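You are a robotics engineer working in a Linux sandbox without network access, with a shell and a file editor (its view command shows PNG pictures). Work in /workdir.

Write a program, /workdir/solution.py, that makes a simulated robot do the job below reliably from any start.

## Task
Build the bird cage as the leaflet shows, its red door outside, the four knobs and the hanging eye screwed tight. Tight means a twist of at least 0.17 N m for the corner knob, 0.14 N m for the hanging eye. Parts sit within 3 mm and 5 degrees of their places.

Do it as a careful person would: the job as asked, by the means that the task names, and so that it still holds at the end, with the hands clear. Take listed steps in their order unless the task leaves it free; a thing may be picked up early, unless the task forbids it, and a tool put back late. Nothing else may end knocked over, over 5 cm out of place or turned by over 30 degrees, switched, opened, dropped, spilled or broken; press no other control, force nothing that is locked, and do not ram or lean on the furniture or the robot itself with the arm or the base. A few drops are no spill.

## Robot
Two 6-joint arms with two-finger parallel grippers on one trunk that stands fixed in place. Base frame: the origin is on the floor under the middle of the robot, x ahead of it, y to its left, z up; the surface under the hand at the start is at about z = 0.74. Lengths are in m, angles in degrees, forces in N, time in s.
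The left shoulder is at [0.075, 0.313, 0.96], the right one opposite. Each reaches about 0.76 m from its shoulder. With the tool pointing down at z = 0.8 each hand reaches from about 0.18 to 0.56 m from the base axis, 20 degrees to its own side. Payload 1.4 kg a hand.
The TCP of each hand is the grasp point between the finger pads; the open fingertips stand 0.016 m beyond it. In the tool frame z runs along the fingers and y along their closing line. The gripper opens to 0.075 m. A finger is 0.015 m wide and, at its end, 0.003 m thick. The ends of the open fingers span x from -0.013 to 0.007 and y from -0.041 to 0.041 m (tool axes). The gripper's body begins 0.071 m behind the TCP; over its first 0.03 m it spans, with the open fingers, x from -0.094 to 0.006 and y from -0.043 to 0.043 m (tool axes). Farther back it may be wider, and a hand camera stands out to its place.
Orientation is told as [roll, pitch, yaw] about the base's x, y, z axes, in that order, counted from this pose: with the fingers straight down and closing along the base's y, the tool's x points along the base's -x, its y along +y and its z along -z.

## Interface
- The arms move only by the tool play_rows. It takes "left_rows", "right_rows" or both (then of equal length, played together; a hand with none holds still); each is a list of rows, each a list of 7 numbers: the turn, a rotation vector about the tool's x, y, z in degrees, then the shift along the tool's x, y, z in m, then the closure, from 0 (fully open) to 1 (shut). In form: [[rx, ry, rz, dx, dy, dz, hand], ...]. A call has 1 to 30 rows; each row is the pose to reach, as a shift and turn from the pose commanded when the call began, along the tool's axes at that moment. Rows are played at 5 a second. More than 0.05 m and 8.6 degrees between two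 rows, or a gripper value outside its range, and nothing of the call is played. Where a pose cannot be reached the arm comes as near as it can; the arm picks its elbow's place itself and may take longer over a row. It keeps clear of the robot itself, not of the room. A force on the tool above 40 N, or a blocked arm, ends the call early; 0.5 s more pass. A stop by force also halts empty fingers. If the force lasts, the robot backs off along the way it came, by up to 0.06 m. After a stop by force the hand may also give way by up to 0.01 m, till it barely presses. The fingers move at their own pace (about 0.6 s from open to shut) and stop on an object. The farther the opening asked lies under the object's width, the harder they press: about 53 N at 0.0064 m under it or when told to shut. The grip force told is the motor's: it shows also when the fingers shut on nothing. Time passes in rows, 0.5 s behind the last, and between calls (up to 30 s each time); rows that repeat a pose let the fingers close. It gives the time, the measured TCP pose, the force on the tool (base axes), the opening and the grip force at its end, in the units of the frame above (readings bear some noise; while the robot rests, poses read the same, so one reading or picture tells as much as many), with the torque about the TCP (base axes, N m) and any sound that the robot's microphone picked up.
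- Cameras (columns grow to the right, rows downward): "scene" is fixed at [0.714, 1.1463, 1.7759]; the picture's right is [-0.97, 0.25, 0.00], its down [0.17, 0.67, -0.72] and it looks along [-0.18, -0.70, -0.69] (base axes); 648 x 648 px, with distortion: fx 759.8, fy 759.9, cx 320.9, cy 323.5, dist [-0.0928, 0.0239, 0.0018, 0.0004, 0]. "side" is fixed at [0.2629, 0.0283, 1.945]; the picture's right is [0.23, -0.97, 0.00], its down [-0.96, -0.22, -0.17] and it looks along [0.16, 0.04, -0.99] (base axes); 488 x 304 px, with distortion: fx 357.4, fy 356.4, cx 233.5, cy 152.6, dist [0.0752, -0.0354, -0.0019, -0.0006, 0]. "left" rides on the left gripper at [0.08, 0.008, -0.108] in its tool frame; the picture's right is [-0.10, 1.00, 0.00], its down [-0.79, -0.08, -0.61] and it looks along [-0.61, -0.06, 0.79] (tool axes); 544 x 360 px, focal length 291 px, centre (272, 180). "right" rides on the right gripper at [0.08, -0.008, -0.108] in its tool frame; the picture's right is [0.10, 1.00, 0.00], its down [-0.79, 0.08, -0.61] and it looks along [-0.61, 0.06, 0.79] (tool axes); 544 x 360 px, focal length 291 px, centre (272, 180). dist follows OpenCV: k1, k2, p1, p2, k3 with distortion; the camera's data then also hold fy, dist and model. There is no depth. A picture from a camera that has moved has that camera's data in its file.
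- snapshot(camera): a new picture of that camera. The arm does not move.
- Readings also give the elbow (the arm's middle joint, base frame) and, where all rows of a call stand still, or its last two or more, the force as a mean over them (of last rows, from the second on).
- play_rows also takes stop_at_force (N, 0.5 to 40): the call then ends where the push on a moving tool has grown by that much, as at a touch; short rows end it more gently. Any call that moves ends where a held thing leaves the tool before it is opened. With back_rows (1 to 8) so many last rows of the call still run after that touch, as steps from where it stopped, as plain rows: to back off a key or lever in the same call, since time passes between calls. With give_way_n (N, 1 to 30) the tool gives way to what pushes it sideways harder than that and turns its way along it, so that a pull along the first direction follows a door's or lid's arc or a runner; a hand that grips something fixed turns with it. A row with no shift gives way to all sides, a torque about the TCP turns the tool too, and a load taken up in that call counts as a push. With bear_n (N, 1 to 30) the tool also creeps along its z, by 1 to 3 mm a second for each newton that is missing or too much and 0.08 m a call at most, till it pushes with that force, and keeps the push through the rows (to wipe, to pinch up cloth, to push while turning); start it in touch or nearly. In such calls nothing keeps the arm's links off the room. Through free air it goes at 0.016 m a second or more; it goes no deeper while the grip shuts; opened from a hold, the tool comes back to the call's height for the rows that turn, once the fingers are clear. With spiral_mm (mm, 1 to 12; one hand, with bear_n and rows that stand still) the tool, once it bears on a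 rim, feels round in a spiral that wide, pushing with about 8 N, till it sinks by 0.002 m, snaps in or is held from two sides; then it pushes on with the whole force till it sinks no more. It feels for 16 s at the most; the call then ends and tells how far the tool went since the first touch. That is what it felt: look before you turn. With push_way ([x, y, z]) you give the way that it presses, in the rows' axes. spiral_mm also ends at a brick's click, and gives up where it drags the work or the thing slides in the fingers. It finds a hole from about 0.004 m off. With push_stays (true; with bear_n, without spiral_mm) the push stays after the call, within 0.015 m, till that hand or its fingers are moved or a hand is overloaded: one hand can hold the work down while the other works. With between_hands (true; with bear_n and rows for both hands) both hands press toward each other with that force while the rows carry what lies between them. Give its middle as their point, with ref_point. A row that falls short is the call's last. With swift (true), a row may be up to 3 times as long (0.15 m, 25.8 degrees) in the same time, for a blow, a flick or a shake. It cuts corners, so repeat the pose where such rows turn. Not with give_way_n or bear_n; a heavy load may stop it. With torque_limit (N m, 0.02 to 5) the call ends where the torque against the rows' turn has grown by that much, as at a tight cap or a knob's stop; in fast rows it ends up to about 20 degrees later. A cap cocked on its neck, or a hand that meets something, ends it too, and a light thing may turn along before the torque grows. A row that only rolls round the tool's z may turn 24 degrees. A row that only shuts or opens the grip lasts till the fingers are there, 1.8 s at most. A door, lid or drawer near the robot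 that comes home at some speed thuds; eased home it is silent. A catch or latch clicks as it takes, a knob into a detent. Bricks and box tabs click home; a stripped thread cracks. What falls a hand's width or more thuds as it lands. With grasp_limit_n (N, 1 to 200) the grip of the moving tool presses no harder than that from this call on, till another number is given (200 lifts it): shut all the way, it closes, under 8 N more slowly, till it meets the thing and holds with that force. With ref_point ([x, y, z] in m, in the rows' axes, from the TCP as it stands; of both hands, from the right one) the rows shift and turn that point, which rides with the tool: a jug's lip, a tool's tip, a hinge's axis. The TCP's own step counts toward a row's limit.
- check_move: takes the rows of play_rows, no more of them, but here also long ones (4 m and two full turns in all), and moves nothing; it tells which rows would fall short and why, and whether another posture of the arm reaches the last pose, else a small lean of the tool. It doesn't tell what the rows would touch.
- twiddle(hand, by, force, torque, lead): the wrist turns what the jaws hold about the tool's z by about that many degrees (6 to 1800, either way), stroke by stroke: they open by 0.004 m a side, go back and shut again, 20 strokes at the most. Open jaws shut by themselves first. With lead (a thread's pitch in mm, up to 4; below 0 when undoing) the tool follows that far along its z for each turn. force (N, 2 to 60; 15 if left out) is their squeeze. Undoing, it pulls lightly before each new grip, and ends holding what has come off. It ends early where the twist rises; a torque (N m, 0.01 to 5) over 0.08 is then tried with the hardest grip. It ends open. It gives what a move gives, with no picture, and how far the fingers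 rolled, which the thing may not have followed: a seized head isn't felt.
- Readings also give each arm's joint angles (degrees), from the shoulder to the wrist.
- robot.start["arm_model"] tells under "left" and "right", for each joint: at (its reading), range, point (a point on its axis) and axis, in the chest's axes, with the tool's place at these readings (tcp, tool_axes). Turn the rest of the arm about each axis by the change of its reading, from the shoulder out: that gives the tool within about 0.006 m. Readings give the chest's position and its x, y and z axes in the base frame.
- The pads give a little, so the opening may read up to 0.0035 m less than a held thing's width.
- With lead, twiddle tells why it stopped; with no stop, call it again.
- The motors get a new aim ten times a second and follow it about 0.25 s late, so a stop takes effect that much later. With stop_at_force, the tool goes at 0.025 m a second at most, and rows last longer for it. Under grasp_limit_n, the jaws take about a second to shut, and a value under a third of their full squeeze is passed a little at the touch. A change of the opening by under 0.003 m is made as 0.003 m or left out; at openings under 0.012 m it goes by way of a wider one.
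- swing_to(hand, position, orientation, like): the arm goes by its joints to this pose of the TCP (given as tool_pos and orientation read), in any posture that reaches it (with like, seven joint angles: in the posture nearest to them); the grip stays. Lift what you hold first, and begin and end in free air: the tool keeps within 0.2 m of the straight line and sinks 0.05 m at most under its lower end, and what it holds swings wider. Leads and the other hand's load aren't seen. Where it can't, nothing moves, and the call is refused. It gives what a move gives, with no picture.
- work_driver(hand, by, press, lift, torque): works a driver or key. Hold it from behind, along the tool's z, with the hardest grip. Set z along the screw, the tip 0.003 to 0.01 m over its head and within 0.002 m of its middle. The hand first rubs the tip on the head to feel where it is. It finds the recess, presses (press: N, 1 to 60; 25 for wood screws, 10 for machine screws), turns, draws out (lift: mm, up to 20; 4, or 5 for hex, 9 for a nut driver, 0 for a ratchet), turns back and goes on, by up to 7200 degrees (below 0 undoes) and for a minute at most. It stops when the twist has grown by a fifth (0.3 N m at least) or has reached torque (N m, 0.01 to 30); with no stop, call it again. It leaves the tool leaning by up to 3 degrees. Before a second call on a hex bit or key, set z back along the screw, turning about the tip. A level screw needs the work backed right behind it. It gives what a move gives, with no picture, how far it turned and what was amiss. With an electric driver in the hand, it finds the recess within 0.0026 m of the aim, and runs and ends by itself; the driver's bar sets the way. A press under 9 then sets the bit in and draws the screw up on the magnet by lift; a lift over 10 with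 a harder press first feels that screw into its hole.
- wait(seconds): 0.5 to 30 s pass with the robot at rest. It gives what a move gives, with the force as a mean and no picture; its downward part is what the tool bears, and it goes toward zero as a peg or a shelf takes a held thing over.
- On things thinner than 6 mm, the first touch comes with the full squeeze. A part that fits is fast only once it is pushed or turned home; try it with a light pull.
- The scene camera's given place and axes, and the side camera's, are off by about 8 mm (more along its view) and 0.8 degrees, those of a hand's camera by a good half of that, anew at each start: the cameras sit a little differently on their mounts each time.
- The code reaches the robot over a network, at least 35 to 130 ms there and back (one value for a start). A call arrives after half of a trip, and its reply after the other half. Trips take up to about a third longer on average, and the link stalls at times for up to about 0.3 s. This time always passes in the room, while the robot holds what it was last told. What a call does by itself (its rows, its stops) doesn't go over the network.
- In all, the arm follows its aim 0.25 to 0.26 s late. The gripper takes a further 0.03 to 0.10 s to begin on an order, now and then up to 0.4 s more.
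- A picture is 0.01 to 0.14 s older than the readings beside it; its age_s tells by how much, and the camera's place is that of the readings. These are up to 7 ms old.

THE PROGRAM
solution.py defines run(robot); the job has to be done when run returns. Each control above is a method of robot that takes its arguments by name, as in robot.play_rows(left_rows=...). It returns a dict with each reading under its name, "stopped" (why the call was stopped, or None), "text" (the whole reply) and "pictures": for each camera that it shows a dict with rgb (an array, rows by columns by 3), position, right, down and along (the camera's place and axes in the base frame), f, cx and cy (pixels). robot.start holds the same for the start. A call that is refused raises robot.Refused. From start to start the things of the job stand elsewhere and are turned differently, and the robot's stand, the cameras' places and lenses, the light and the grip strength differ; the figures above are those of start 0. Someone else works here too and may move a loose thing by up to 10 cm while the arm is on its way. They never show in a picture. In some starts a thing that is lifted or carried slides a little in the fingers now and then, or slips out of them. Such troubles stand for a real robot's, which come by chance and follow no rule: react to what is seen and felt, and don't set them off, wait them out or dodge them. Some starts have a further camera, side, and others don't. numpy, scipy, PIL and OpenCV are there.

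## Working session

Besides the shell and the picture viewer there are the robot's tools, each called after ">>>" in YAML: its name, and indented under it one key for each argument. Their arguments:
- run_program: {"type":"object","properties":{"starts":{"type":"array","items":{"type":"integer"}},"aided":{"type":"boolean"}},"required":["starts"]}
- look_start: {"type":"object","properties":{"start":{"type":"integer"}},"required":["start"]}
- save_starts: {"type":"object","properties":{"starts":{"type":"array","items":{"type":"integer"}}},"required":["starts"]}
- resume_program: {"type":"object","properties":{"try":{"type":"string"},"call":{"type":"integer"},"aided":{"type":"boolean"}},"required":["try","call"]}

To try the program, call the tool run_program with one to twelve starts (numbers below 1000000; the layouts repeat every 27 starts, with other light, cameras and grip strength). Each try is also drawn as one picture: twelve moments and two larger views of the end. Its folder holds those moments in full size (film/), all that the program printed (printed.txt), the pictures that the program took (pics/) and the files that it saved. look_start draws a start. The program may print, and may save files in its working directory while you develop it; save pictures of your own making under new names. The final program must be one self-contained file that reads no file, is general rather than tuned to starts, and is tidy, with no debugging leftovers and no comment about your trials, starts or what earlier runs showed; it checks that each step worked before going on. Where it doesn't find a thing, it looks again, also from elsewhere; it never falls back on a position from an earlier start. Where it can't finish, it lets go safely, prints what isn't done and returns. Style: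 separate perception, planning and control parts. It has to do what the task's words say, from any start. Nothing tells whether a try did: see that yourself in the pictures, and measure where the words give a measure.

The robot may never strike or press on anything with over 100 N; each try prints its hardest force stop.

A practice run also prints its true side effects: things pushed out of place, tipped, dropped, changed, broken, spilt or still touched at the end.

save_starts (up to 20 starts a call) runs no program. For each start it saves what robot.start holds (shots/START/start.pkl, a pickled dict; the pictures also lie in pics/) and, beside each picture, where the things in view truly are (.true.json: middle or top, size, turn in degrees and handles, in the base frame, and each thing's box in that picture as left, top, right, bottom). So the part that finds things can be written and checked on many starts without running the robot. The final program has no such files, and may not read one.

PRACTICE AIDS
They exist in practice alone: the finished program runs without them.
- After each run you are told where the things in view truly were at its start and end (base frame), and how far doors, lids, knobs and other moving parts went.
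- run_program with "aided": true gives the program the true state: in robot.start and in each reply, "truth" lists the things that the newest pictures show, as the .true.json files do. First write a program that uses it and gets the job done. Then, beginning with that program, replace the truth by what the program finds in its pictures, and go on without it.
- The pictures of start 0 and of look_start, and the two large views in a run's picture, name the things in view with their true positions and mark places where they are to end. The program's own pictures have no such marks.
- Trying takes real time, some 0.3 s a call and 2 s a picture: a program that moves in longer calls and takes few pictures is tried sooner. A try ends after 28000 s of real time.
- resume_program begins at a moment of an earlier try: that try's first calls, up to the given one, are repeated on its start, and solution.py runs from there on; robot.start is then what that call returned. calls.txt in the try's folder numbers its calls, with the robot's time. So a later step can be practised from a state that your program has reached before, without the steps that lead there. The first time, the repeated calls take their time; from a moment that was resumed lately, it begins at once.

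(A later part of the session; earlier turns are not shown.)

```bash
cd /workdir; cat src/h_plan.py
```

```text
# ---------------------------------------------------------------------------- planning

SWEEP = np.array([0.45, 0.45, 0.35, 0.25, 0.2, 0.12])  # how far the hand goes per radian of each joint
MARGIN, STANDOFF, HEADROOM, FAR = 0.014, 0.05, 0.03, 0.05
NO_LOAD, BULKY = np.zeros((0, 4)), 100  # a load is a list of balls


class Trouble(Exception):
    """A step did not go as it should."""


class NoWay(Trouble):
    """No chain of holds takes a thing to its place."""


def other(hand):
    return HANDS[hand == "left"]


def travel(a, b):
    return np.linalg.norm((a - b) * SWEEP, axis=-1)


def carried(kind, T):
    """The balls that enclose a part at the pose T."""
    return np.column_stack([apply(T, kind.balls[:, :3]), kind.balls[:, 3]])


def backed(tool, distance):
    return tool @ pose(-distance * EZ)


def line(start, end, count):
    """Poses that go evenly from one to another."""
    return np.array([nudge(start, gap(end, start) * share) for share in np.linspace(0, 1, count)])


class Space:
    """The solids, and the balls of an arm, that something has to keep clear of."""

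    def __init__(self, placed, centres=np.zeros((0, 3)), radii=np.zeros(0)):
        self.placed, self.centres, self.radii, self.tried = placed, centres, radii, {}
        corners = np.array([apply(T, (s.lo + s.hi + CORNERS * (s.hi - s.lo)) / 2) for s, T in placed]).reshape(-1, 8, 3)
        self.lo, self.hi, self.into = corners.min(1), corners.max(1), [inv(T) for _, T in placed]

    def gaps(self, centres, radii, far=FAR):
        """For each row of balls the least gap, as far as it is under the given distance."""
        points, radii = centres.reshape(-1, 3), np.tile(radii, len(centres))
        least, reach = np.full(len(points), far), radii[:, None] + far
        lo, hi = points - reach, points + reach
        for i in np.flatnonzero(((self.lo < hi.max(0)) & (self.hi > lo.min(0))).all(1)):
            near = np.flatnonzero(((lo < self.hi[i]) & (hi > self.lo[i])).all(1))
            if len(near):
                least[near] = np.minimum(least[near], self.placed[i][0].distance(apply(self.into[i], points[near])) - radii[near])
        if len(self.centres):
            near = np.flatnonzero(((lo < self.centres.max(0) + 0.05) & (hi > self.centres.min(0) - 0.05)).all(1))
            least[near] = np.minimum(least[near], (cdist(points[near], self.centres) - self.radii).min(1) - radii[near])
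        return least.reshape(len(centres), -1).min(1)

    def clearance(self, arm, q, opening, load=NO_LOAD, far=FAR, own=True):
        """For rows of joint angles, how far an arm and its load are from the rest and from each other."""
        centres, radii = arm.body(q, opening, load)
        links, hand = np.flatnonzero(arm.link < 3), np.r_[len(arm.link) - 9, len(radii) - len(load):len(radii):5]
        apart = np.linalg.norm(centres[:, links, None] - centres[:, None, hand], axis=3) - radii[links, None] - radii[hand]
        return np.minimum(self.gaps(centres, radii, far), apart.min((1, 2)) if own else far)


# A place for a part, how far above and beside it the part is free, and the pose that it topples into from there.
Site = collections.namedtuple("Site", "pose lift kind aside rest", defaults=(0.0, None))


class Planner:
    """Finds free paths, and chains of holds that take a part from where it is to where it should be."""

    def __init__(self, world):
        self.world, self.rng, self.surveyed, self.reserved = world, np.random.default_rng(2), False, []

    def space(self, without=(), arm=None, poses=None):
        """All that is known but some things, and with one of the arms, as it stands or at given joint angles."""
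        holders = (self.world.room, self.world.tools.get(arm))
        placed = [(thing.kind.shape, thing.pose()) for thing in self.world.solids()
                  if thing.line()[-1].parent in holders and not any(one in without for one in thing.line())]
        placed.append((STAND, np.eye(4)))
        if self.world.things["table"].known:
            placed.append((SURROUNDS, self.world.things["table"].pose()))
        if not self.surveyed:
            placed.append((UNSEEN, np.eye(4)))
        if arm is None:
            return Space(placed)
        tool = self.world.tools[arm]
        centres, radii = tool.arm.body(tool.joints() if poses is None else poses, tool.opening)
        return Space(placed, centres.reshape(-1, 3), np.tile(radii * 1.15, len(centres)))

    def load(self, hand):
        thing = self.world.held(hand)
        return carried(thing.kind, thing.local) if thing else NO_LOAD

    def effort(self, hand, q):
        """A cost that grows toward the joints' limits and is infinite beyond them."""
        room = joint_room(q - self.world.tools[hand].errors[0]) / DEG
        stretch = np.maximum(q[..., 1] - 25 * DEG, 0) / (50 * DEG)
        return np.where(room > 3, 1.5 * np.exp(-(np.maximum(room, 3) - 3) / 5) + stretch, np.inf)

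    def path(self, hand, goal):
        """Joint angles between which the arm can go straight to get to the goal, or None."""
        tool, space, load = self.world.tools[hand], self.space(arm=other(hand)), self.load(hand)
        ends = np.array([tool.joints(), goal])
        tight = space.clearance(tool.arm, ends, tool.opening, load)
        margin = wanted = MARGIN + (0.012 if len(load) > BULKY else 0)

        def free_share(a, b):
            q = np.linspace(a, b, int(travel(a, b) / 0.012) + 2)
            need = np.minimum(wanted, (tight - 0.002 + 0.2 * travel(q[:, None], ends)).min(1))
            for first in range(0, len(q), 8):
                touching = space.clearance(tool.arm, q[first:first + 8], tool.opening, load, wanted + MM) < need[first:first + 8]
                if touching.any():
                    return 0.8 * max(first + touching.argmax() - 1, 0) / len(q)
            return 1.0

        if free_share(*ends) == 1:
            return ends
        for count, wanted in ((250, margin), (200, 0.7 * margin), (400, 0.5 * margin)):
            way = joined(ends, self.waypoints(hand, ends, count), free_share)
            if way is not None:
                return straightened(way, free_share)
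        return None

    def waypoints(self, hand, ends, count):
        """Joint angles to try a path through: above and round its ends, and scattered between them."""
        arm = self.world.tools[hand].arm
        steps = [(0, 0, z) for z in (0.06, 0.13, 0.2, 0.3, 0.03)] + [(-0.05, 0, 0.02), (0, 0.06, 0.02), (0, -0.06, 0.02)]
        near = [shifted(T, step) for step in steps for T in arm.forward(ends)]
        near += [backed(T, distance) for T in arm.forward(ends) for distance in (0.04, 0.09)]
        between = ends[0] + (ends[1] - ends[0]) * self.rng.choice((0, 0.2, 0.4, 0.6, 0.8, 1), (count, 1))
        between += self.rng.uniform(0.1, 1, (count, 1)) * (self.rng.normal(size=(count, 6)) * (15, 12, 14, 16, 14, 18)
                                                           + (0, -20, 0, -14, 0, 0)) * DEG
        nodes = np.vstack([arm.inverse(np.array(near)), between])
        return nodes[np.isfinite(self.effort(hand, nodes))]

    def site(self, thing, T, least=0.03, aside=0.0):
        """A site at the pose T, with the lift that frees the part from what stands round it."""
        balls, lifts = carried(thing.kind, T), np.arange(least, 0.24, 0.01)
        gaps = self.space([thing]).gaps(balls[:, :3] + aside + lifts[:, None, None] * EZ, balls[:, 3], 0.018)
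        return Site(T, lifts[np.argmax(gaps - (0.02 if len(balls) > BULKY else 0.12) * lifts)], "seat", aside)

    def reach(self, hand, grasps, sites):
        """The cost of each grasp at each site, as far as the joints and the table allow it."""
        arm = self.world.tools[hand].arm
        tools = np.array([site.pose for site in sites]) @ np.array([grasp.tool for grasp in grasps])[:, None]
        lifts = np.broadcast_to([site.lift for site in sites], tools.shape[:2])
        balls = np.vstack([arm.balls[arm.link == 6], arm.finger[:2]])
        lowest = (tools[..., 2, :3] @ balls[:, :3].T - balls[:, 3]).min(-1) + tools[..., 2, 3]
        cost = np.where(lowest > TABLE_Z, 0.0, np.inf)
        for back, up in ((0, 0), (0, 1), (STANDOFF, 0)):
            open_ = np.isfinite(cost)
            poses = backed(tools[open_], back)
            poses[:, 2, 3] += up * lifts[open_]
            cost[open_] = np.maximum(cost[open_], self.effort(hand, arm.inverse(poses)))
        return cost

    def access(self, space, hold, site):
        """A cost for the tightness of going to a grasp at a site and lifting from it; infinite where it touches."""
        arm, grasp = self.world.tools[hold.hand].arm, hold.grasp
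        tool = site.pose @ grasp.tool
        key = hold.hand, grasp.opening, site.lift, tuple(np.rint(tool[:3] * ((40, 40, 40, 700),)).ravel())
        if key not in space.tried:
            near = space.clearance(arm, arm.inverse(line(tool, backed(tool, STANDOFF), 4)), grasp.opening, far=0.015).min()
            if near > 0.002 and site.lift:
                q = arm.inverse(line(tool, shifted(tool, site.lift * EZ), int(site.lift / 0.025) + 2)[1:])
                near = min(near, space.clearance(arm, q, grasp.width, far=0.015).min())
            space.tried[key] = 1.5 * math.exp(-(near - 0.002) / 0.004) if near > 0.002 else math.inf
        return space.tried[key]

    def passing(self, space, giver, taker, site):
        """Whether one hand can take a part from the other at a site."""
        for mover, still in ((taker, giver), (giver, taker)):
            arm = self.world.tools[still.hand].arm
            centres, radii = arm.body(arm.inverse(site.pose @ still.grasp.tool), still.grasp.width)
            if self.access(Space(space.placed, centres[0], radii * 1.1 + 0.002), mover, site) == math.inf:
                return False
        return True

    def choices(self, grasps, sites):
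        """All holds that reach one of the sites, with their costs there."""
        holds, costs = [], []
        for hand in HANDS:
            cost = self.reach(hand, grasps, sites) + np.array([grasp.cost for grasp in grasps])[:, None]
            chosen = np.flatnonzero(np.isfinite(cost).any(1))
            holds += [Hold(hand, grasps[i]) for i in chosen]
            costs.append(cost[chosen])
        return holds, np.vstack(costs)

    def table(self, holds, sites):
        """The cost of each hold at each site."""
        cost = np.empty((len(holds), len(sites)))
        for hand in {hold.hand for hold in holds} if sites else ():
            rows = [i for i, hold in enumerate(holds) if hold.hand == hand]
            cost[rows] = self.reach(hand, [holds[i].grasp for i in rows], sites)
        return cost

    def route(self, thing, goals, liking=0.0, rough=False):
        """The legs of the cheapest way for a thing to one of the goal sites, each a hold and the site it leads to; or None."""
        space, start, held = self.space([thing]), self.site(thing, thing.pose()), isinstance(thing.parent, Tool)
        access = functools.cache(lambda hold, k: self.access(space, hold, goals[k] if k >= 0 else start) if k >= 0 or not held else 0)
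        firsts, first_costs = ([self.world.hold(thing)], np.zeros((1, 1))) if held else self.choices(
            self.rough_grasps(thing) if rough else thing.kind.grasps, [start])
        totals, best = first_costs + self.table(firsts, goals) + liking, (math.inf, None)
        for i, k in zip(*np.unravel_index(np.argsort(totals, axis=None), totals.shape)):
            if totals[i, k] >= best[0] - 0.2 or len(space.tried) > 4000:
                break
            if access(firsts[i], -1) < math.inf and totals[i, k] + access(firsts[i], -1) + access(firsts[i], k) < best[0]:
                best = totals[i, k] + access(firsts[i], -1) + access(firsts[i], k), [(firsts[i], goals[k])]
        if best[0] > 6 and not rough:
            entries = self.usable(firsts, first_costs, lambda hold, k: access(hold, -1))
            best = min(best, self.relay(thing, space, entries, goals, liking, access), key=lambda option: option[0])
        log("route", thing.name, round(best[0], 1), show(best[1]))
        return best[1]

    def usable(self, holds, costs, access):
        """A varied choice of the holds that are free at a site, with their costs."""
        found, tries = {}, collections.Counter()
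        order = np.argsort(costs + self.rng.uniform(0, 2.5, costs.shape), axis=None)
        for i, k in zip(*np.unravel_index(order[:np.isfinite(costs).sum()], costs.shape)):
            hold = holds[i]
            if hold not in found and tries[hold.hand] < 500:
                tries[hold.hand] += 1
                if access(hold, k) < math.inf:
                    found[hold] = costs[i, k] + access(hold, k)
                    tries[hold.hand] += 9
        return found

    def relay(self, thing, space, entries, goals, liking, access):
        """The cost and the legs of the cheapest chain of holds from an entry to a goal, changing on the table or between the hands."""
        if not entries:
            return math.inf, None
        kind, rests = thing.kind, self.resting_sites(thing, thing.kind.stands)
        airs, drops = self.air_sites(thing, space) if kind.radius < 0.15 else [], [self.leaning(thing, site) for site in rests]
        lasts, last_costs = self.choices(kind.grasps, goals)
        holds = [*entries, *self.usable(lasts, last_costs + liking, access)]
        for sites in [[site for site in rests if abs(site.pose[2, 2] - rest[2, 2]) < 0.1][:20] for rest in kind.stands] + [airs[::40]]:
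            spare = self.choices(kind.grasps, sites)[0] if sites else []
            holds += [spare[i] for i in self.rng.permutation(len(spare))[:100]]
        holds = list(dict.fromkeys(holds))
        at_drop, at_rest, in_air, at_goal = (self.table(holds, sites) for sites in (drops, rests, airs, goals))
        n, own = len(holds), np.array([hold.grasp.cost for hold in holds])
        costs = np.full((n + 2, n + 2), np.inf)
        costs[n, :n] = [entries.get(hold, np.inf) + 0.01 for hold in holds]
        free = functools.cache(lambda i, k, letting_go: self.access(space, holds[i], (drops if letting_go else rests)[k]) < 1.2)
        by_table = soft_least(at_drop, at_rest) + 3
        by_air = soft_least(in_air, in_air) + self.hands_apart(holds) + (9 if kind.radius < 0.035 else 3.5)
        at_goal += liking + 0.01
        checked = set()
        for _ in range(1500):
            costs[:n, :n], costs[:n, n + 1] = np.minimum(by_table, by_air) + own, at_goal.min(1)
            way, legs = shortest(costs, n, n + 1), []
            if way is None:
                break
            last, k = way[-2], at_goal[way[-2]].argmin()
            if (last, k) not in checked:
                for k in np.argsort(at_goal[last])[:8]:
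                    at_goal[last, k] += access(holds[last], k) if (last, k) not in checked and at_goal[last, k] < math.inf else 0
                    checked.add((last, k))
                continue
            for i, j in zip(way[1:-2], way[2:-1]):
                links, both, sites = ((by_table, at_drop[i] + at_rest[j], drops) if by_table[i, j] < by_air[i, j]
                                      else (by_air, in_air[i] + in_air[j], airs))
                site = next((sites[m] for m in np.argsort(both)[:min(6, np.isfinite(both).sum())] if (
                    free(i, m, True) and free(j, m, False) if sites is drops else self.passing(space, holds[i], holds[j], sites[m]))), None)
                if site is None:
                    links[i, j] = np.inf
                    links[i] += 0.1
                    links[:, j] += 0.1
                    break
                legs.append((holds[i], site))
            else:
                return costs[way[:-1], way[1:]].sum(), legs + [(holds[last], goals[k])]
        return math.inf, None

    def carriage(self, thing, goals):
        """A hold for each hand, and the poses through which the two carry a heavy thing level to one of the goals."""
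        space, start, kind, options = self.space([thing]), thing.pose(), thing.kind, []
        for goal, lift in itertools.product(goals, (0.035, 0.055, 0.09, 0.13)):
            way = np.array([start, *line(shifted(start, lift * EZ), shifted(goal, lift * EZ), 9), goal])
            gaps = space.gaps(np.array([apply(T, kind.balls[:, :3]) for T in way[1:-1]]), kind.balls[:, 3])
            if gaps.min() < 0.004 or any(option[2][-1] is goal and option[3] > MARGIN for option in options):
                continue
            for (a, left, centres), (b, right, others) in itertools.product(*(self.bearers(hand, thing, way) for hand in HANDS)):
                one, two = left.grasp.centre[:2], right.grasp.centre[:2]
                if np.linalg.norm(one - two) > 0.1 and min(cdist(*pair).min() for pair in zip(centres, others)) > 0.12:
                    cost = a + b + 15 * np.linalg.norm(one + two) + 10 * lift + 8 * math.exp(-gaps.min() / 0.006)
                    options.append((cost, (left, right), [start, way[1], way[-2], goal], gaps.min()))
        if not options:
            raise NoWay(f"the hands cannot carry the {thing.name} to its place")
        log("carriage", *min(options, key=lambda option: option[0])[::3])
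        return min(options, key=lambda option: option[0])[1:3]

    def bearers(self, hand, thing, way):
        """A few holds for each rod with which a hand can follow the base's way; each with its cost and the arm's balls on the way."""
        arm, space, found, tries = self.world.tools[hand].arm, self.space([thing]), [], collections.Counter()
        ends = [(Space(space.placed + [(thing.kind.shape, T)]), Site(T, 0.0, "table")) for T in (way[0], way[-1])]
        costs = self.reach(hand, thing.kind.grasps, [Site(T, 0.0, "air") for T in way]).max(1)
        for i in np.argsort(costs + self.rng.uniform(0, 0.5, len(costs)))[:np.isfinite(costs).sum()]:
            hold = Hold(hand, thing.kind.grasps[i])
            rod = tuple(hold.grasp.centre[:2])
            tries[rod] += 1
            if tries[rod] < 60:
                q, cost = arm.inverse(way @ hold.grasp.tool), costs[i] + sum(self.access(near, hold, site) for near, site in ends)
                if cost < math.inf and space.clearance(arm, q, hold.grasp.opening).min() > 0.01:
                    found.append((cost, hold, arm.body(q, hold.grasp.opening)[0][:, :len(arm.balls)]))
                    tries[rod] += 12
        return found

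    def rough_poses(self, points, size, count=60000):
        """Poses of a tool, at all slants that an arm can reach, with its fingers low round some points."""
        arm, limits = self.world.tools["left"].arm, np.array([1.25, math.pi, math.pi, size / 2, size / 2])
        pitch, yaw, roll, *offset = self.rng.uniform(-limits, limits, (count, 5)).T
        tools = np.tile(np.eye(4), (count, 1, 1))
        tools[:, :3, :3] = turns(2, yaw) @ turns(1, pitch) @ TOOL_DOWN @ turns(2, roll)
        tools[:, :3, 3] = points.mean(0) + np.column_stack([*offset, 0 * yaw]) - 0.006 * tools[:, :3, 2]
        tools = tools[np.abs(tools[:, 2, 1]) < 0.4]
        fingers = arm.fingers(min(2 * size + 0.01, FULL_OPENING))
        for balls, floor in ((fingers, points[:, 2].min()), (arm.balls[arm.link == 6], TABLE_Z)):
            tools[:, 2, 3] = np.maximum(tools[:, 2, 3], floor + 0.003 - (tools[:, 2, :3] @ balls[:, :3].T - balls[:, 3]).min(1))
        efforts = [self.effort(hand, tool.arm.inverse(tools)) for hand, tool in self.world.tools.items()]
        return tools[np.isfinite(efforts).any(0) & (tools[:, 2, 3] < points[:, 2].max() + 0.008)]

    def rough_grasps(self, thing):
        """Grasps that take a thing as it lies, across whatever comes between the pads."""
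        kind, arm, found = thing.kind, self.world.tools["left"].arm, []
        points = apply(thing.pose(), kind.points)
        for tool in np.vstack([self.rough_poses(points, kind.radius) for _ in range(4)])[:6000]:
            x, y, z = apply(inv(tool), points).T
            swept = (x < 0.006) & (x > 0.88 * z - 0.0175) & (z < 0.014)
            bitten, slope = y[swept & (z < 0.010)], abs(tool[2, 1])
            if len(bitten) > 0.15 * len(points) and np.ptp(y[swept]) - 0.002 < np.ptp(bitten) < FULL_OPENING - 0.009:
                tool, width = inv(thing.pose()) @ tool @ pose((bitten.max() + bitten.min()) / 2 * EY), np.ptp(bitten)
                hold = pinch(apply(tool, 0.006 * EZ) / MM, tool[:3, 1], width / MM, force=30, flat=None)
                grasp = Grasp(tool, hold, width + 0.018, 4 * slope + 60 * abs(x.mean()) + 20 * width + 2 * (1 - len(bitten) / len(points)))
                fingers = arm.fingers(grasp.opening)
                if (kind.shape.distance(apply(tool, fingers[:, :3])) > fingers[:, 3] + 0.002).all():
                    found.append(grasp)
        return found or kind.grasps

    def hands_apart(self, holds):
        """For each pair of holds a cost for the nearness of the hands; infinite for the same hand or where they meet."""
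        arm = self.world.tools["left"].arm
        shapes = [np.vstack([arm.balls[arm.link == 6], arm.fingers(hold.grasp.opening)[::2]]) for hold in holds]
        centres = np.array([apply(hold.grasp.tool, balls[:, :3]) for hold, balls in zip(holds, shapes)])
        radii, left = shapes[0][:, 3], np.array([hold.hand == "left" for hold in holds])
        cost = np.full((len(holds), len(holds)), np.inf)
        for i in np.flatnonzero(left) if not left.all() else ():
            gaps = (cdist(centres[~left].reshape(-1, 3), centres[i]) - radii).min(1).reshape(-1, len(radii)) - radii
            cost[i, ~left] = cost[~left, i] = np.where(gaps.min(1) > 0.005, 3 * np.exp(-gaps.min(1) / 0.008), np.inf)
        return cost

    def resting_sites(self, thing, rests, count=400):
        """Free places on the table where the thing can be set down in one of some resting poses."""
        kind, table = thing.kind, self.world.things["table"]
        if not rests:
            return []
        space = Space(self.space([thing, table]).placed + (self.reserved if kind is not KINDS["base"] else []))
        places = self.rng.uniform((0.28, -0.55, -math.pi), (0.64, 0.65, math.pi), (4000, 3))
        poses = np.array([flat_pose(*place) @ rests[self.rng.integers(len(rests))] for place in places])
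        balls = kind.balls[self.rng.permutation(len(kind.balls))[:60]]
        centres = balls[:, :3] @ poses[:, :3, :3].transpose(0, 2, 1) + poses[:, None, :3, 3]
        inside = (np.abs(apply(inv(table.pose()), centres)) < table.kind.shape.hi - 0.025)[..., :2].all((1, 2))
        centres[..., 2] = np.maximum(centres[..., 2], TABLE_Z + 0.012)
        poses = poses[inside][space.gaps(centres[inside], balls[:, 3] * 0, 0.031) > 0.03][:count]
        if len(kind.balls) > len(balls) and len(poses):
            poses = poses[space.gaps(np.array([apply(T, kind.balls[:, :3]) for T in poses]), kind.balls[:, 3], 0.016) > 0.015]
        return [Site(T, 0.04, "table") for T in poses]

    def leaning(self, thing, site):
        """For a round part that is to stand at a site, a site where it is let go on its rim and topples upright."""
        if not thing.kind.swings or tilt_of(site.pose) > 0.1:
            return site
        way, lean = rot_z(self.rng.uniform(0, 2 * math.pi)) @ EX, self.rng.choice((0, 12, 20, 20, 26)) * DEG
        rim = site.pose[:3, 3] + thing.kind.shape.half[0, 0] * way
        return site._replace(pose=turned(site.pose, rot(lean * np.cross(EZ, way)), rim), rest=site.pose)

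    def in_reach(self, thing, T):
        """Whether a hand gets at a thing at the pose T when the cage stands in its place."""
        site, space = Site(T, 0.04, "table"), Space(self.space([thing, self.world.things["base"]]).placed + self.reserved)
        holds, costs = self.choices(thing.kind.grasps, [site])
        order = np.argsort(costs[:, 0] + self.rng.uniform(0, 2.5, len(holds)))
        return any(self.access(space, holds[i], site) < 1.1 for i in order[:500])

    def air_sites(self, thing, space, count=700):
        """Free places in the air, between the arms, for a handover."""
        kind, sites = thing.kind, []
        upright = Rotation.from_rotvec(self.rng.normal(size=(count // 2, 3)) * 0.3) * Rotation.from_euler(
            "z", self.rng.uniform(0, 2 * math.pi, count // 2))
        for R in np.concatenate([upright.as_matrix(), Rotation.random(count, self.rng).as_matrix()]):
            middle = self.rng.uniform((0.33, -0.12, 0.88), (0.55, 0.12, 1.15))
            if space.gaps(middle[None, None], np.array([kind.radius]))[0] > 0.03:
                sites.append(Site(pose(middle - R @ kind.middle, R), 0.0, "air"))
        return sites

    def strokes(self, thing, T, yaw=None):
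        """The best hold for screwing a part that sits at the pose T, the turn about its axis to begin at, and the turn to make.

        With a yaw, the stroke begins there or half a turn from there, and may be short."""
        space, options, step = self.space([thing]), [], 10 * DEG
        angles = (yaw or 0.0) - np.arange(36) * step
        sites = [Site(T @ pose(R=rot_z(angle)), 0.0, "seat") for angle in angles]
        grasps = [Grasp(shifted(grasp.tool, 0.002 * EZ), grasp.hold, grasp.opening, 0.0) for grasp in thing.kind.grasps
                  if grasp.hold is thing.kind.pinches[0] and grasp.tool[2, 2] < -0.2 and grasp.tool[:3, 1] @ grasp.across > 0
                  and grasp.opening == grasp.width + grasp.hold[5][0]]
        choices = list(itertools.product(range(36), thing.kind.swings) if yaw is None else itertools.product((0, 18), range(20, 91, 10)))
        for hand in HANDS:
            arm = self.world.tools[hand].arm
            for grasp, costs in zip(grasps, self.reach(hand, grasps, sites)):
                near = np.flatnonzero(costs < 2)
                if len(near):
                    gaps = space.clearance(arm, arm.inverse(np.array([sites[k].pose @ grasp.tool for k in near])), grasp.opening)
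                    costs[near] += np.where(gaps > 0.0015, np.exp(-gaps / 0.002), np.inf)
                for first, count in choices:
                    worst = costs[(first + np.arange(count // 10 + 1)) % 36].max()
                    if worst < 2:
                        options.append((worst + 200 / count + grasp.tool[2, 2], Hold(hand, grasp), angles[first], count * DEG))
        if not options:
            raise Trouble(f"no hand can turn the {thing.name}")
        return min(options, key=lambda option: option[0])[1:]

    def views(self, hand, target, distances, space, count=1500, wanted=80):
        """Joint angles, the nearest first, at which a hand's camera has a free sight of a point."""
        tool, mount = self.world.tools[hand], self.world.cameras[hand].local
        heading, dip, roll, distance = self.rng.uniform((-2.6, 0.15, -1.0, distances[0]), (2.6, 1.5, 1.0, distances[1]), (count, 4)).T
        R = turns(2, heading - math.pi / 2) @ turns(0, -math.pi / 2 - dip) @ turns(2, roll)
        cameras = np.tile(np.eye(4), (count, 1, 1))
        cameras[:, :3, :3], cameras[:, :3, 3] = R @ rot_x(-15 * DEG), target - R[:, :, 2] * distance[:, None]
        q = tool.arm.inverse(cameras @ inv(mount))
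        cost = self.effort(hand, q) * 0.3 + np.nan_to_num(travel(q, tool.joints()))
        order, free = np.argsort(cost)[:np.isfinite(cost).sum()], []
        for first in range(0, len(order), 100):
            part = order[first:first + 100]
            free += list(part[space.clearance(tool.arm, q[part], tool.opening, self.load(hand)) > 0.02])
            if len(free) > wanted:
                break
        return q[free], cameras[free]


def soft_least(first, second):
    """For each pair of a row from one table and a row from another, about the least sum of their costs in one column."""
    odds = np.exp(-3 * first).astype(np.float32) @ np.exp(-3 * second).astype(np.float32).T
    with np.errstate(divide="ignore"):
        return np.maximum(-np.log(odds).astype(float) / 3 + 1, 0)


def joined(ends, samples, free_share):
    """Grows a tree of free legs from each of two ends toward the samples; gives the way by which the trees meet, or None."""
    trees = [[[end]] for end in ends]

    def grow(tree, target):
        branch = min(tree, key=lambda branch: travel(branch[-1], target))
        share = free_share(branch[-1], target)
        if share:
            tree.append(branch + [branch[-1] + share * (target - branch[-1])])
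        return share

    for sample, side in itertools.product(samples, (0, 1)):
        if grow(trees[side], sample) and grow(trees[1 - side], trees[side][-1][-1]) == 1:
            return np.array(trees[0][-1] + trees[1][-1][-2::-1])
    return None


def straightened(way, free_share):
    """Cuts the corners of a way where that is free."""
    nodes = np.vstack([np.linspace(a, b, 3, endpoint=False) for a, b in zip(way, way[1:])] + [way[-1:]])
    costs, sound = travel(nodes[:, None], nodes) + 0.04, {(k, k + 1) for k in range(len(nodes))}
    while True:
        chosen = shortest(costs, 0, len(nodes) - 1)
        leg = next((leg for leg in zip(chosen, chosen[1:]) if leg not in sound), None)
        if leg is None:
            return nodes[chosen]
        if free_share(*nodes[list(leg)]) == 1:
            sound.add(leg)
        else:
            costs[leg] = np.inf


def shortest(costs, start, end):
    """The nodes on the cheapest way through a table of costs, or None."""
    distances, before = csgraph.dijkstra(np.where(np.isfinite(costs), costs, 0), indices=start, return_predecessors=True)
    way = [end]
    while np.isfinite(distances[end]) and way[0] != start:
        way.insert(0, before[way[0]])
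    return way if np.isfinite(distances[end]) else None
```

>>> run_program:
  starts: [45,46,47,48,49]
  aided: true

```text
start 45: the program ran to its end; ended at 2601 s after 1036 calls; force stops 0; side effects: none; picture: runs/038_start45/film.png
truly, at the start (base frame, m): cage base middle [0.508, 0.024, 0.838], turned -94.0 degrees; cage floor insert middle [0.365, -0.255, 0.753], turned -91.0 degrees; short cage panel middle [0.45, 0.28, 0.823], turned -90.0 degrees; short cage panel middle [0.51, 0.28, 0.823], turned -90.0 degrees; doorway cage panel middle [0.565, 0.28, 0.823], turned -90.0 degrees; long cage panel middle [0.63, 0.28, 0.823], turned -90.0 degrees; cage door middle [0.659, 0.463, 0.75], turned -22.0 degrees; corner post middle [0.38, 0.365, 0.828], turned -90.0 degrees; corner post middle [0.38, 0.308, 0.828], turned -90.0 degrees; corner post middle [0.38, 0.251, 0.828], turned -90.0 degrees; corner post middle [0.38, 0.194, 0.828], turned -90.0 degrees; perch middle [0.43, 0.428, 0.787], turned -90.0 degrees; seed cup middle [0.391, -0.5, 0.755], turned 81.0 degrees; perch middle [0.51, 0.428, 0.787], turned -90.0 degrees; seed cup middle [0.379, -0.416, 0.755], turned -96.0 degrees; cage roof middle [0.598, -0.292, 0.771], turned -80.0 degrees
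truly, at the end (base frame, m): cage base middle [0.397, 0.007, 0.838], turned -110.0 degrees; cage floor insert middle [0.397, 0.008, 0.768], turned -109.0 degrees; short cage panel middle [0.431, 0.102, 0.838], turned -19.0 degrees; short cage panel middle [0.363, -0.087, 0.838], turned 160.0 degrees; doorway cage panel middle [0.326, 0.034, 0.838], turned -110.0 degrees; long cage panel middle [0.463, -0.016, 0.838], turned -110.0 degrees; cage door middle [0.316, 0.038, 0.808], turned -110.0 degrees; corner post middle [0.365, 0.125, 0.835], turned -110.0 degrees; corner post middle [0.297, -0.063, 0.835], turned -106.0 degrees; corner post middle [0.497, 0.078, 0.835], turned -114.0 degrees; corner post middle [0.429, -0.111, 0.835], turned -106.0 degrees; perch middle [0.408, -0.026, 0.798], turned 161.0 degrees; seed cup middle [0.446, 0.055, 0.774], turned 156.0 degrees; perch middle [0.385, 0.042, 0.798], turned -20.0 degrees; seed cup middle [0.347, -0.038, 0.774], turned 21.0 degrees; cage roof middle [0.396, 0.008, 0.946], turned -110.0 degrees
Stopped because there is no way to bring the knob 2 to its place. Not in place or not tight: knob 2, eye.

start 46: the program ran to its end; ended at 2578 s after 957 calls; force stops 0; side effects: none; picture: runs/038_start46/film.png
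truly, at the start (base frame, m): cage base middle [0.501, 0.031, 0.838], turned -85.0 degrees; cage floor insert middle [0.401, -0.181, 0.753], turned 6.0 degrees; short cage panel middle [0.45, 0.28, 0.823], turned -90.0 degrees; short cage panel middle [0.51, 0.28, 0.823], turned -90.0 degrees; doorway cage panel middle [0.565, 0.28, 0.823], turned -90.0 degrees; long cage panel middle [0.63, 0.28, 0.823], turned -90.0 degrees; cage door middle [0.54, 0.529, 0.745], turned -147.0 degrees; corner post middle [0.38, 0.365, 0.828], turned -90.0 degrees; corner post middle [0.38, 0.308, 0.828], turned -90.0 degrees; corner post middle [0.38, 0.251, 0.828], turned -90.0 degrees; corner post middle [0.38, 0.194, 0.828], turned -90.0 degrees; perch middle [0.43, 0.428, 0.787], turned -90.0 degrees; seed cup middle [0.662, -0.458, 0.755], turned 175.0 degrees; perch middle [0.51, 0.428, 0.787], turned -90.0 degrees; seed cup middle [0.361, -0.37, 0.755], turned 169.0 degrees; cage roof middle [0.608, -0.287, 0.771], turned -88.0 degrees
truly, at the end (base frame, m): cage base middle [0.403, 0.007, 0.838], turned -110.0 degrees; cage floor insert middle [0.403, 0.007, 0.768], turned 70.0 degrees; short cage panel middle [0.437, 0.101, 0.838], turned -20.0 degrees; short cage panel middle [0.369, -0.087, 0.838], turned 160.0 degrees; doorway cage panel middle [0.332, 0.032, 0.838], turned -110.0 degrees; long cage panel middle [0.469, -0.018, 0.838], turned -110.0 degrees; cage door middle [0.321, 0.035, 0.808], turned -110.0 degrees; corner post middle [0.371, 0.125, 0.835], turned -110.0 degrees; corner post middle [0.303, -0.063, 0.835], turned -110.0 degrees; corner post middle [0.503, 0.077, 0.835], turned -110.0 degrees; corner post middle [0.435, -0.111, 0.835],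 turned -110.0 degrees; perch middle [0.414, -0.027, 0.798], turned 160.0 degrees; seed cup middle [0.452, 0.053, 0.774], turned -157.0 degrees; perch middle [0.392, 0.041, 0.798], turned 160.0 degrees; seed cup middle [0.353, -0.039, 0.774], turned -35.0 degrees; cage roof middle [0.403, 0.007, 0.946], turned -110.0 degrees
Stopped because there is no way to bring the knob 1 to its place. Not in place or not tight: knob 1, eye.

start 47: the program ran to its end; ended at 2689 s after 1020 calls; force stops 0; side effects: none; picture: runs/038_start47/film.png
truly, at the start (base frame, m): cage base middle [0.47, 0.065, 0.838], turned -90.0 degrees; cage floor insert middle [0.318, -0.207, 0.753], turned -87.0 degrees; short cage panel middle [0.4, 0.33, 0.823], turned -90.0 degrees; short cage panel middle [0.46, 0.33, 0.823], turned -90.0 degrees; doorway cage panel middle [0.515, 0.33, 0.823], turned -90.0 degrees; long cage panel middle [0.58, 0.33, 0.823], turned -90.0 degrees; cage door middle [0.488, 0.579, 0.745], turned -169.0 degrees; corner post middle [0.33, 0.415, 0.828], turned -90.0 degrees; corner post middle [0.33, 0.358, 0.828], turned -90.0 degrees; corner post middle [0.33, 0.301, 0.828], turned -90.0 degrees; corner post middle [0.33, 0.244, 0.828], turned -90.0 degrees; perch middle [0.38, 0.478, 0.787], turned -90.0 degrees; seed cup middle [0.298, 0.005, 0.755], turned 37.0 degrees; perch middle [0.46, 0.478, 0.787], turned -90.0 degrees; seed cup middle [0.623, -0.427, 0.755], turned -36.0 degrees; cage roof middle [0.558, -0.169, 0.771], turned -176.0 degrees
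truly, at the end (base frame, m): cage base middle [0.398, 0.009, 0.838], turned -110.0 degrees; cage floor insert middle [0.398, 0.008, 0.768], turned -110.0 degrees; short cage panel middle [0.432, 0.103, 0.838], turned 160.0 degrees; short cage panel middle [0.364, -0.086, 0.838], turned 160.0 degrees; doorway cage panel middle [0.327, 0.035, 0.838], turned -110.0 degrees; long cage panel middle [0.464, -0.016, 0.838], turned -110.0 degrees; cage door middle [0.317, 0.039, 0.808], turned -110.0 degrees; corner post middle [0.366, 0.127, 0.835], turned -112.0 degrees; corner post middle [0.298, -0.061, 0.835], turned -106.0 degrees; corner post middle [0.498, 0.079, 0.835], turned 158.0 degrees; corner post middle [0.43, -0.109, 0.835], turned -110.0 degrees; perch middle [0.409, -0.026, 0.798], turned 160.0 degrees; seed cup middle [0.448, 0.055, 0.774], turned 24.0 degrees; perch middle [0.387, 0.042, 0.798], turned 160.0 degrees; seed cup middle [0.349, -0.037, 0.774], turned 82.0 degrees; cage roof middle [0.398, 0.009, 0.946], turned -110.0 degrees
Stopped because there is no way to bring the knob 1 to its place. Not in place or not tight: knob 1, eye.

start 48: the program ran to its end; ended at 3471 s after 1272 calls; force stops 0; side effects: none; picture: runs/038_start48/film.png
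truly, at the start (base frame, m): cage base middle [0.52, 0.015, 0.838], turned -90.0 degrees; cage floor insert middle [0.37, -0.22, 0.753], turned -95.0 degrees; short cage panel middle [0.45, 0.28, 0.823], turned -90.0 degrees; short cage panel middle [0.51, 0.28, 0.823], turned -90.0 degrees; doorway cage panel middle [0.565, 0.28, 0.823], turned -90.0 degrees; long cage panel middle [0.63, 0.28, 0.823], turned -90.0 degrees; cage door middle [0.654, 0.447, 0.75], turned -27.0 degrees; corner post middle [0.38, 0.365, 0.828], turned -90.0 degrees; corner post middle [0.38, 0.308, 0.828], turned -90.0 degrees; corner post middle [0.38, 0.251, 0.828], turned -90.0 degrees; corner post middle [0.38, 0.194, 0.828], turned -90.0 degrees; perch middle [0.43, 0.428, 0.787], turned -90.0 degrees; seed cup middle [0.66, -0.482, 0.755], turned 130.0 degrees; perch middle [0.51, 0.428, 0.787], turned -90.0 degrees; seed cup middle [0.377, -0.371, 0.755], turned 137.0 degrees; cage roof middle [0.593, -0.281, 0.771], turned -83.0 degrees
truly, at the end (base frame, m): cage base middle [0.393, 0.016, 0.838], turned -109.0 degrees; cage floor insert middle [0.392, 0.016, 0.768], turned -109.0 degrees; short cage panel middle [0.425, 0.11, 0.838], turned -19.0 degrees; short cage panel middle [0.36, -0.078, 0.838], turned 161.0 degrees; doorway cage panel middle [0.322, 0.041, 0.838], turned -109.0 degrees; long cage panel middle [0.46, -0.008, 0.838], turned -109.0 degrees; cage door middle [0.311, 0.045, 0.808], turned -109.0 degrees; corner post middle [0.36, 0.134, 0.835], turned -111.0 degrees; corner post middle [0.294, -0.056, 0.835], turned -105.0 degrees; corner post middle [0.492, 0.087, 0.835], turned -109.0 degrees; corner post middle [0.427, -0.102, 0.835], turned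 -22.0 degrees; perch middle [0.404, -0.018, 0.798], turned 160.0 degrees; seed cup middle [0.344, -0.031, 0.774], turned 123.0 degrees; perch middle [0.381, 0.049, 0.798], turned 161.0 degrees; seed cup middle [0.441, 0.062, 0.774], turned 159.0 degrees; cage roof middle [0.393, 0.016, 0.946], turned -109.0 degrees
The cage is built; its knobs and its eye are tight.

start 49: the program ran to its end; ended at 320 s after 96 calls; force stops 0; side effects: none; picture: runs/038_start49/film.png
truly, at the start (base frame, m): cage base middle [0.664, -0.063, 0.838], turned 7.0 degrees; cage floor insert middle [0.443, -0.284, 0.753], turned -94.0 degrees; short cage panel middle [0.5, 0.23, 0.823], turned -90.0 degrees; short cage panel middle [0.56, 0.23, 0.823], turned -90.0 degrees; doorway cage panel middle [0.615, 0.23, 0.823], turned -90.0 degrees; long cage panel middle [0.68, 0.23, 0.823], turned -90.0 degrees; cage door middle [0.548, 0.114, 0.751], turned 97.0 degrees; corner post middle [0.43, 0.315, 0.828], turned -90.0 degrees; corner post middle [0.43, 0.258, 0.828], turned -90.0 degrees; corner post middle [0.43, 0.201, 0.828], turned -90.0 degrees; corner post middle [0.43, 0.144, 0.828], turned -90.0 degrees; perch middle [0.48, 0.378, 0.787], turned -90.0 degrees; seed cup middle [0.422, -0.489, 0.755], turned -152.0 degrees; perch middle [0.56, 0.378, 0.787], turned -90.0 degrees; seed cup middle [0.445, -0.573, 0.755], turned -164.0 degrees; cage roof middle [0.633, -0.336, 0.771], turned -91.0 degrees
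truly, at the end (base frame, m): cage base middle [0.664, -0.063, 0.838], turned 7.0 degrees; cage floor insert middle [0.443, -0.284, 0.753], turned -94.0 degrees; short cage panel middle [0.5, 0.23, 0.823], turned -90.0 degrees; short cage panel middle [0.56, 0.23, 0.823], turned -90.0 degrees; doorway cage panel middle [0.615, 0.23, 0.823], turned -90.0 degrees; long cage panel middle [0.68, 0.23, 0.823], turned -90.0 degrees; cage door middle [0.548, 0.114, 0.751], turned 97.0 degrees; corner post middle [0.43, 0.315, 0.828], turned -90.0 degrees; corner post middle [0.43, 0.258, 0.828], turned -90.0 degrees; corner post middle [0.43, 0.201, 0.828], turned -90.0 degrees; corner post middle [0.43, 0.144, 0.828], turned -90.0 degrees; perch middle [0.48, 0.378, 0.787], turned -90.0 degrees; seed cup middle [0.422, -0.489, 0.755], turned -152.0 degrees; perch middle [0.56, 0.378, 0.787], turned -90.0 degrees; seed cup middle [0.445, -0.573, 0.755], turned -164.0 degrees; cage roof middle [0.633, -0.336, 0.771], turned -91.0 degrees
Stopped because there is no way to set the knob 4 aside. Not in place or not tight: tray, cup 1, cup 2, perch 1, perch 2, post 1, post 2, post 3, post 4, short 1, short 2, long, doorway, door, roof, knob 3, knob 1, knob 2, knob 4, eye.
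```

```bash
cd /workdir/dev; ./S 038 110 2500; grep CHECKPOINT ../runs/038_start48/log.txt | grep -v over | cut -d' ' -f3- | tr '\n' ';'
```

```text
== 038_start45
[45] survey;[61] knob 1;[61] !! there is no way to set knob 2 aside;[61] !! there is no way to set knob 2 aside;[79] knob 3;[103] base;[103] !! there is no way to set knob 2 aside;[103] !! there is no way to set knob 2 aside;[130] tray;[134] !! cup 1 is not as it was thought to be;[146] NOTE right hand out of reach, approached as far as arm can row 8 (row 8: arm would meet other arm; short;[147] !! right arm was stopped: it would meet robot;[152] NOTE right hand out of reach, approached as far as arm can row 11 (row 11: arm would meet other arm; sho;[159] NOTE right hand out of reach, approached as far as arm can row 14 (row 14: arm would meet other arm; sho;[160] !! right arm was stopped: it would meet robot;[171] NOTE right hand out of reach, approached as far as arm can row 15 (row 15: arm would meet other arm; sho;[172] !! right arm was stopped: it would meet robot;[183] NOTE right hand out of reach, approached as far as arm can row 15 (row 15: arm would meet other arm; sho;[188] NOTE right hand out of reach, approached as far as arm can row 16 (row 16: arm would meet other arm; sho;[189] !! right arm was stopped: it would meet robot;[210] cup 1;[239] cup 2;[275] perch 1;[301] perch 2;[330] post 1;[359] post 2;[388] post 3;[414] post 4;[440] short 1;[480] short 2;[497] doorway;[508] NOTE left hand out of reach, approached as far as arm can row 12 (row 12: arm would meet other arm; shor;[509] !! left arm was stopped: it would meet robot;[513] NOTE left hand out of reach, approached as far as arm can row 9 (row 9: arm would meet other arm; short ;[533] long;[574] doorway;[574] !! there is no way to bring door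 to its place;[584] !! left hand missed door;[596] found door [656.79 483.76 744.49] [660.54 453.84 749.28] 69;[654] door;[686] roof;[841] STOPPED stopped in row 8 (left hand): torque grew by amount asked; commanded pose is now measured one;[844] STOPPED stopped in row 5 (left hand): torque grew by amount asked; commanded pose is now measured one;[849] knob 3;[928] STOPPED stopped in row 15 (right hand): torque grew by amount asked; commanded pose is now measured one;[931] STOPPED stopped in row 5 (right hand): torque grew by amount asked; commanded pose is now measured one;[936] knob 4;[973] STOPPED stopped in row 18 (right hand): torque grew by amount asked; commanded pose is now measured one;[978] STOPPED stopped in row 9 (right hand): torque grew by amount asked; commanded pose is now measured one;[983] !! knob 1 does not come tight on its seat;[

== 038_start46
[50] survey;[50] !! there is no way to set knob 1 aside;[50] !! there is no way to set knob 1 aside;[66] knob 2;[83] knob 3;[98] tray;[122] base;[122] !! there is no way to set knob 1 aside;[122] !! there is no way to set knob 1 aside;[154] tray;[188] cup 1;[217] cup 2;[248] perch 1;[276] perch 2;[305] post 1;[334] post 2;[363] post 3;[389] post 4;[420] short 1;[463] short 2;[480] doorway;[505] long;[545] doorway;[625] door;[656] roof;[780] STOPPED stopped in row 8 (left hand): torque grew by amount asked; commanded pose is now measured one;[784] STOPPED stopped in row 5 (left hand): torque grew by amount asked; commanded pose is now measured one;[789] knob 3;[866] STOPPED stopped in row 18 (right hand): torque grew by amount asked; commanded pose is now measured one;[869] STOPPED stopped in row 5 (right hand): torque grew by amount asked; commanded pose is now measured one;[874] knob 2;[948] STOPPED stopped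 in row 18 (right hand): torque grew by amount asked; commanded pose is now measured one;[951] STOPPED stopped in row 5 (right hand): torque grew by amount asked; commanded pose is now measured one;[956] knob 4;[956] !! there is no way to bring knob 1 to its place;[956] !! there is no way to set knob 1 aside;[956] !! there is no way to bring knob 1 to its place;[956] !! there is no way to set knob 1 aside;[956] !! there is no way to bring knob 1 to its place;[956] !! there is no way to set knob 1 aside;[956] !! there is no way to bring knob 1 to its place;[956] !! there is no way to set knob 1 aside;[956] !! there is no way to bring knob 1 to its place;[956] !! there is no way to set knob 1 aside;[956] !! there is no way to bring knob 1 to its place;[956] !! there is no way to set knob 1 aside;[956] !! there is no way to bring knob 1 to its place;

== 038_start47
[43] survey;[43] !! there is no way to set knob 1 aside;[43] !! there is no way to set knob 1 aside;[58] knob 2;[58] !! there is no way to set knob 3 aside;[104] knob 3;[136] knob 4;[153] cup 1;[168] roof;[191] base;[191] !! there is no way to set knob 1 aside;[191] !! there is no way to set knob 1 aside;[219] tray;[253] cup 1;[254] NOTE left hand out of reach, approached as far as arm can row 28 (row 28: arm would meet other arm; shor;[257] NOTE right hand out of reach, approached as far as arm can row 3 (row 3: arm would meet other arm; short;[258] !! right arm was stopped: it would meet robot;[294] cup 2;[329] perch 1;[360] perch 2;[390] post 1;[417] post 2;[444] post 3;[470] post 4;[507] short 1;[536] short 2;[553] doorway;[577] long;[619] doorway;[663] door;[681] found roof [ 565.51 -282.83  771.5 ] [ 562.49 -237.68  771.53] 0;[708] !! roof is not down in its seat;[735] roof;[825] STOPPED stopped in row 18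 (right hand): torque grew by amount asked; commanded pose is now measured one;[828] STOPPED stopped in row 10 (right hand): torque grew by amount asked; commanded pose is now measured one;[833] knob 3;[909] STOPPED stopped in row 19 (right hand): torque grew by amount asked; commanded pose is now measured one;[912] STOPPED stopped in row 10 (right hand): torque grew by amount asked; commanded pose is now measured one;[921] knob 4;[1010] STOPPED stopped in row 17 (left hand): torque grew by amount asked; commanded pose is now measured one;[1014] STOPPED stopped in row 7 (left hand): torque grew by amount asked; commanded pose is now measured one;[1019] knob 2;[1019] !! there is no way to bring knob 1 to its place;[1019] !! there is no way to set knob 1 aside;[1019] !! there is no way to bring knob 1 to its place;[1019] !! there is no way to set knob 1 aside;[1019] !! there is no way to bring knob 1 to its place;[1019] !! there is no way to set knob 1 aside;[1019] !! there is no way to bring knob 1 to its place;[1019] !! there is no way to set knob 1 aside;[1019] !! there is no way to bring knob 1 to its place;[1019] !! there is no way to set knob 1 aside;[1019] !! there is no way to bring knob 1 to its place;[1019] !! there is no way to set knob 1 aside;[1019] !! there is no way to bring knob 1 to its place;

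== 038_start48
[49] survey;[53] !! knob 1 is not as it was thought to be;[70] knob 1;[87] knob 2;[121] knob 3;[137] knob 4;[159] base;[203] tray;[236] cup 1;[267] cup 2;[296] perch 1;[322] perch 2;[359] post 1;[389] post 2;[418] post 3;[444] post 4;[470] short 1;[512] short 2;[529] doorway;[555] long;[596] doorway;[610] found knob 1 [ 459.41 -360.06  752.  ] [ 449.29 -359.22  752.07] 90;[618] !! left hand missed door;[630] found door [656.56 451.89 752.49] [657.8  453.18 749.04] 69;[632] !! door is not as it was thought to be;[632] !! there is no way to bring door to its place;[635] !! door is not as it was thought to be;[643] !! left hand missed door;[655] found door [657.77 450.34 752.49] [657.36 450.44 749.66] 69;[711] door;[738] roof;[861] STOPPED stopped in row 18 (right hand): torque grew by amount asked; commanded pose is now measured one;[864] STOPPED stopped in row 7 (right hand): torque grew by amount asked; commanded pose is now measured one;[869] knob 2;[961] STOPPED stopped in row 7 (left hand): torque grew by amount asked; commanded pose is now measured one;[964] STOPPED stopped in row 14 (left hand): torque grew by amount asked; commanded pose is now measured one;[969] knob 4;[1040] STOPPED stopped in row 22 (right hand): torque grew by amount asked; commanded pose is now measured one;[1044] STOPPED stopped in row 5 (right hand): torque grew by amount asked; commanded pose is now measured one;[1049] knob 3;[1122] STOPPED stopped in row 5 (left hand): torque grew by amount asked; commanded pose is now measured one;[1125] STOPPED stopped in row 10 (left hand): torque grew by amount asked; commanded pose is now measured one;[1130] knob 1;[1227] STOPPED stopped in row 17 (right hand): held thing left tool; commanded pose is now measured one;[1236] STOPPED stopped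 in row 17 (right hand): held thing left tool; commanded pose is now measured one;[1256] STOPPED stopped in row 13 (left hand): torque grew by amount asked; commanded pose is now measured one;[1266] STOPPED stopped in row 5 (left hand): torque grew by amount asked; commanded pose is now measured one;[1271] eye;

== 038_start49
[49] survey;[81] knob 1;[95] knob 3;[95] !! there is no way to set knob 4 aside;[95] !! there is no way to set knob 4 aside;[95] !! there is no way to set door aside;[95] !! there is no way to set door aside;[95] !! there is no way to set knob 4 aside;[95] !! there is no way to set knob 4 aside;[95] !! there is no way to set knob 4 aside;[95] !! there is no way to set knob 4 aside;[95] !! there is no way to set knob 4 aside;[95] !! there is no way to set knob 4 aside;[95] !! there is no way to set knob 4 aside;[95] !! there is no way to set knob 4 aside;[95] !! there is no way to set knob 4 aside;

survey 172s 187r 55c 300M 170m;knob 1 248s 236r 68c 388M 219m;knob 2 286s 259r 70c 388M 220m;knob 3 367s 319r 78c 416M 170m;knob 4 396s 336r 80c 416M 220m;base 437s 355r 82c 416M 220m;tray 518s 406r 87c 416M 220m;cup 1 569s 437r 93c 416M 220m;cup 2 621s 466r 97c 416M 220m;perch 1 682s 500r 100c 416M 220m;perch 2 728s 528r 103c 416M 220m;post 1 804s 579r 107c 416M 221m;post 2 868s 613r 110c 416M 221m;post 3 927s 650r 113c 416M 221m;post 4 973s 681r 115c 416M 221m;short 1 1022s 713r 118c 416M 222m;short 2 1118s 768r 122c 416M 222m;doorway 1155s 785r 123c 416M 222m;long 1212s 822r 128c 416M 223m;doorway 1306s 882r 133c 416M 229m;door 1613s 1034r 162c 416M 229m;roof 1662s 1073r 166c 416M 229m;knob 2 2060s 1520r 183c 416M 230m;knob 4 2425s 1880r 192c 416M 230m;knob 3 2741s 2167r 206c 416M 230m;knob 1 3073s 2464r 212c 416M 230m;eye 3465s 2779r 225c 416M 175m;
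```

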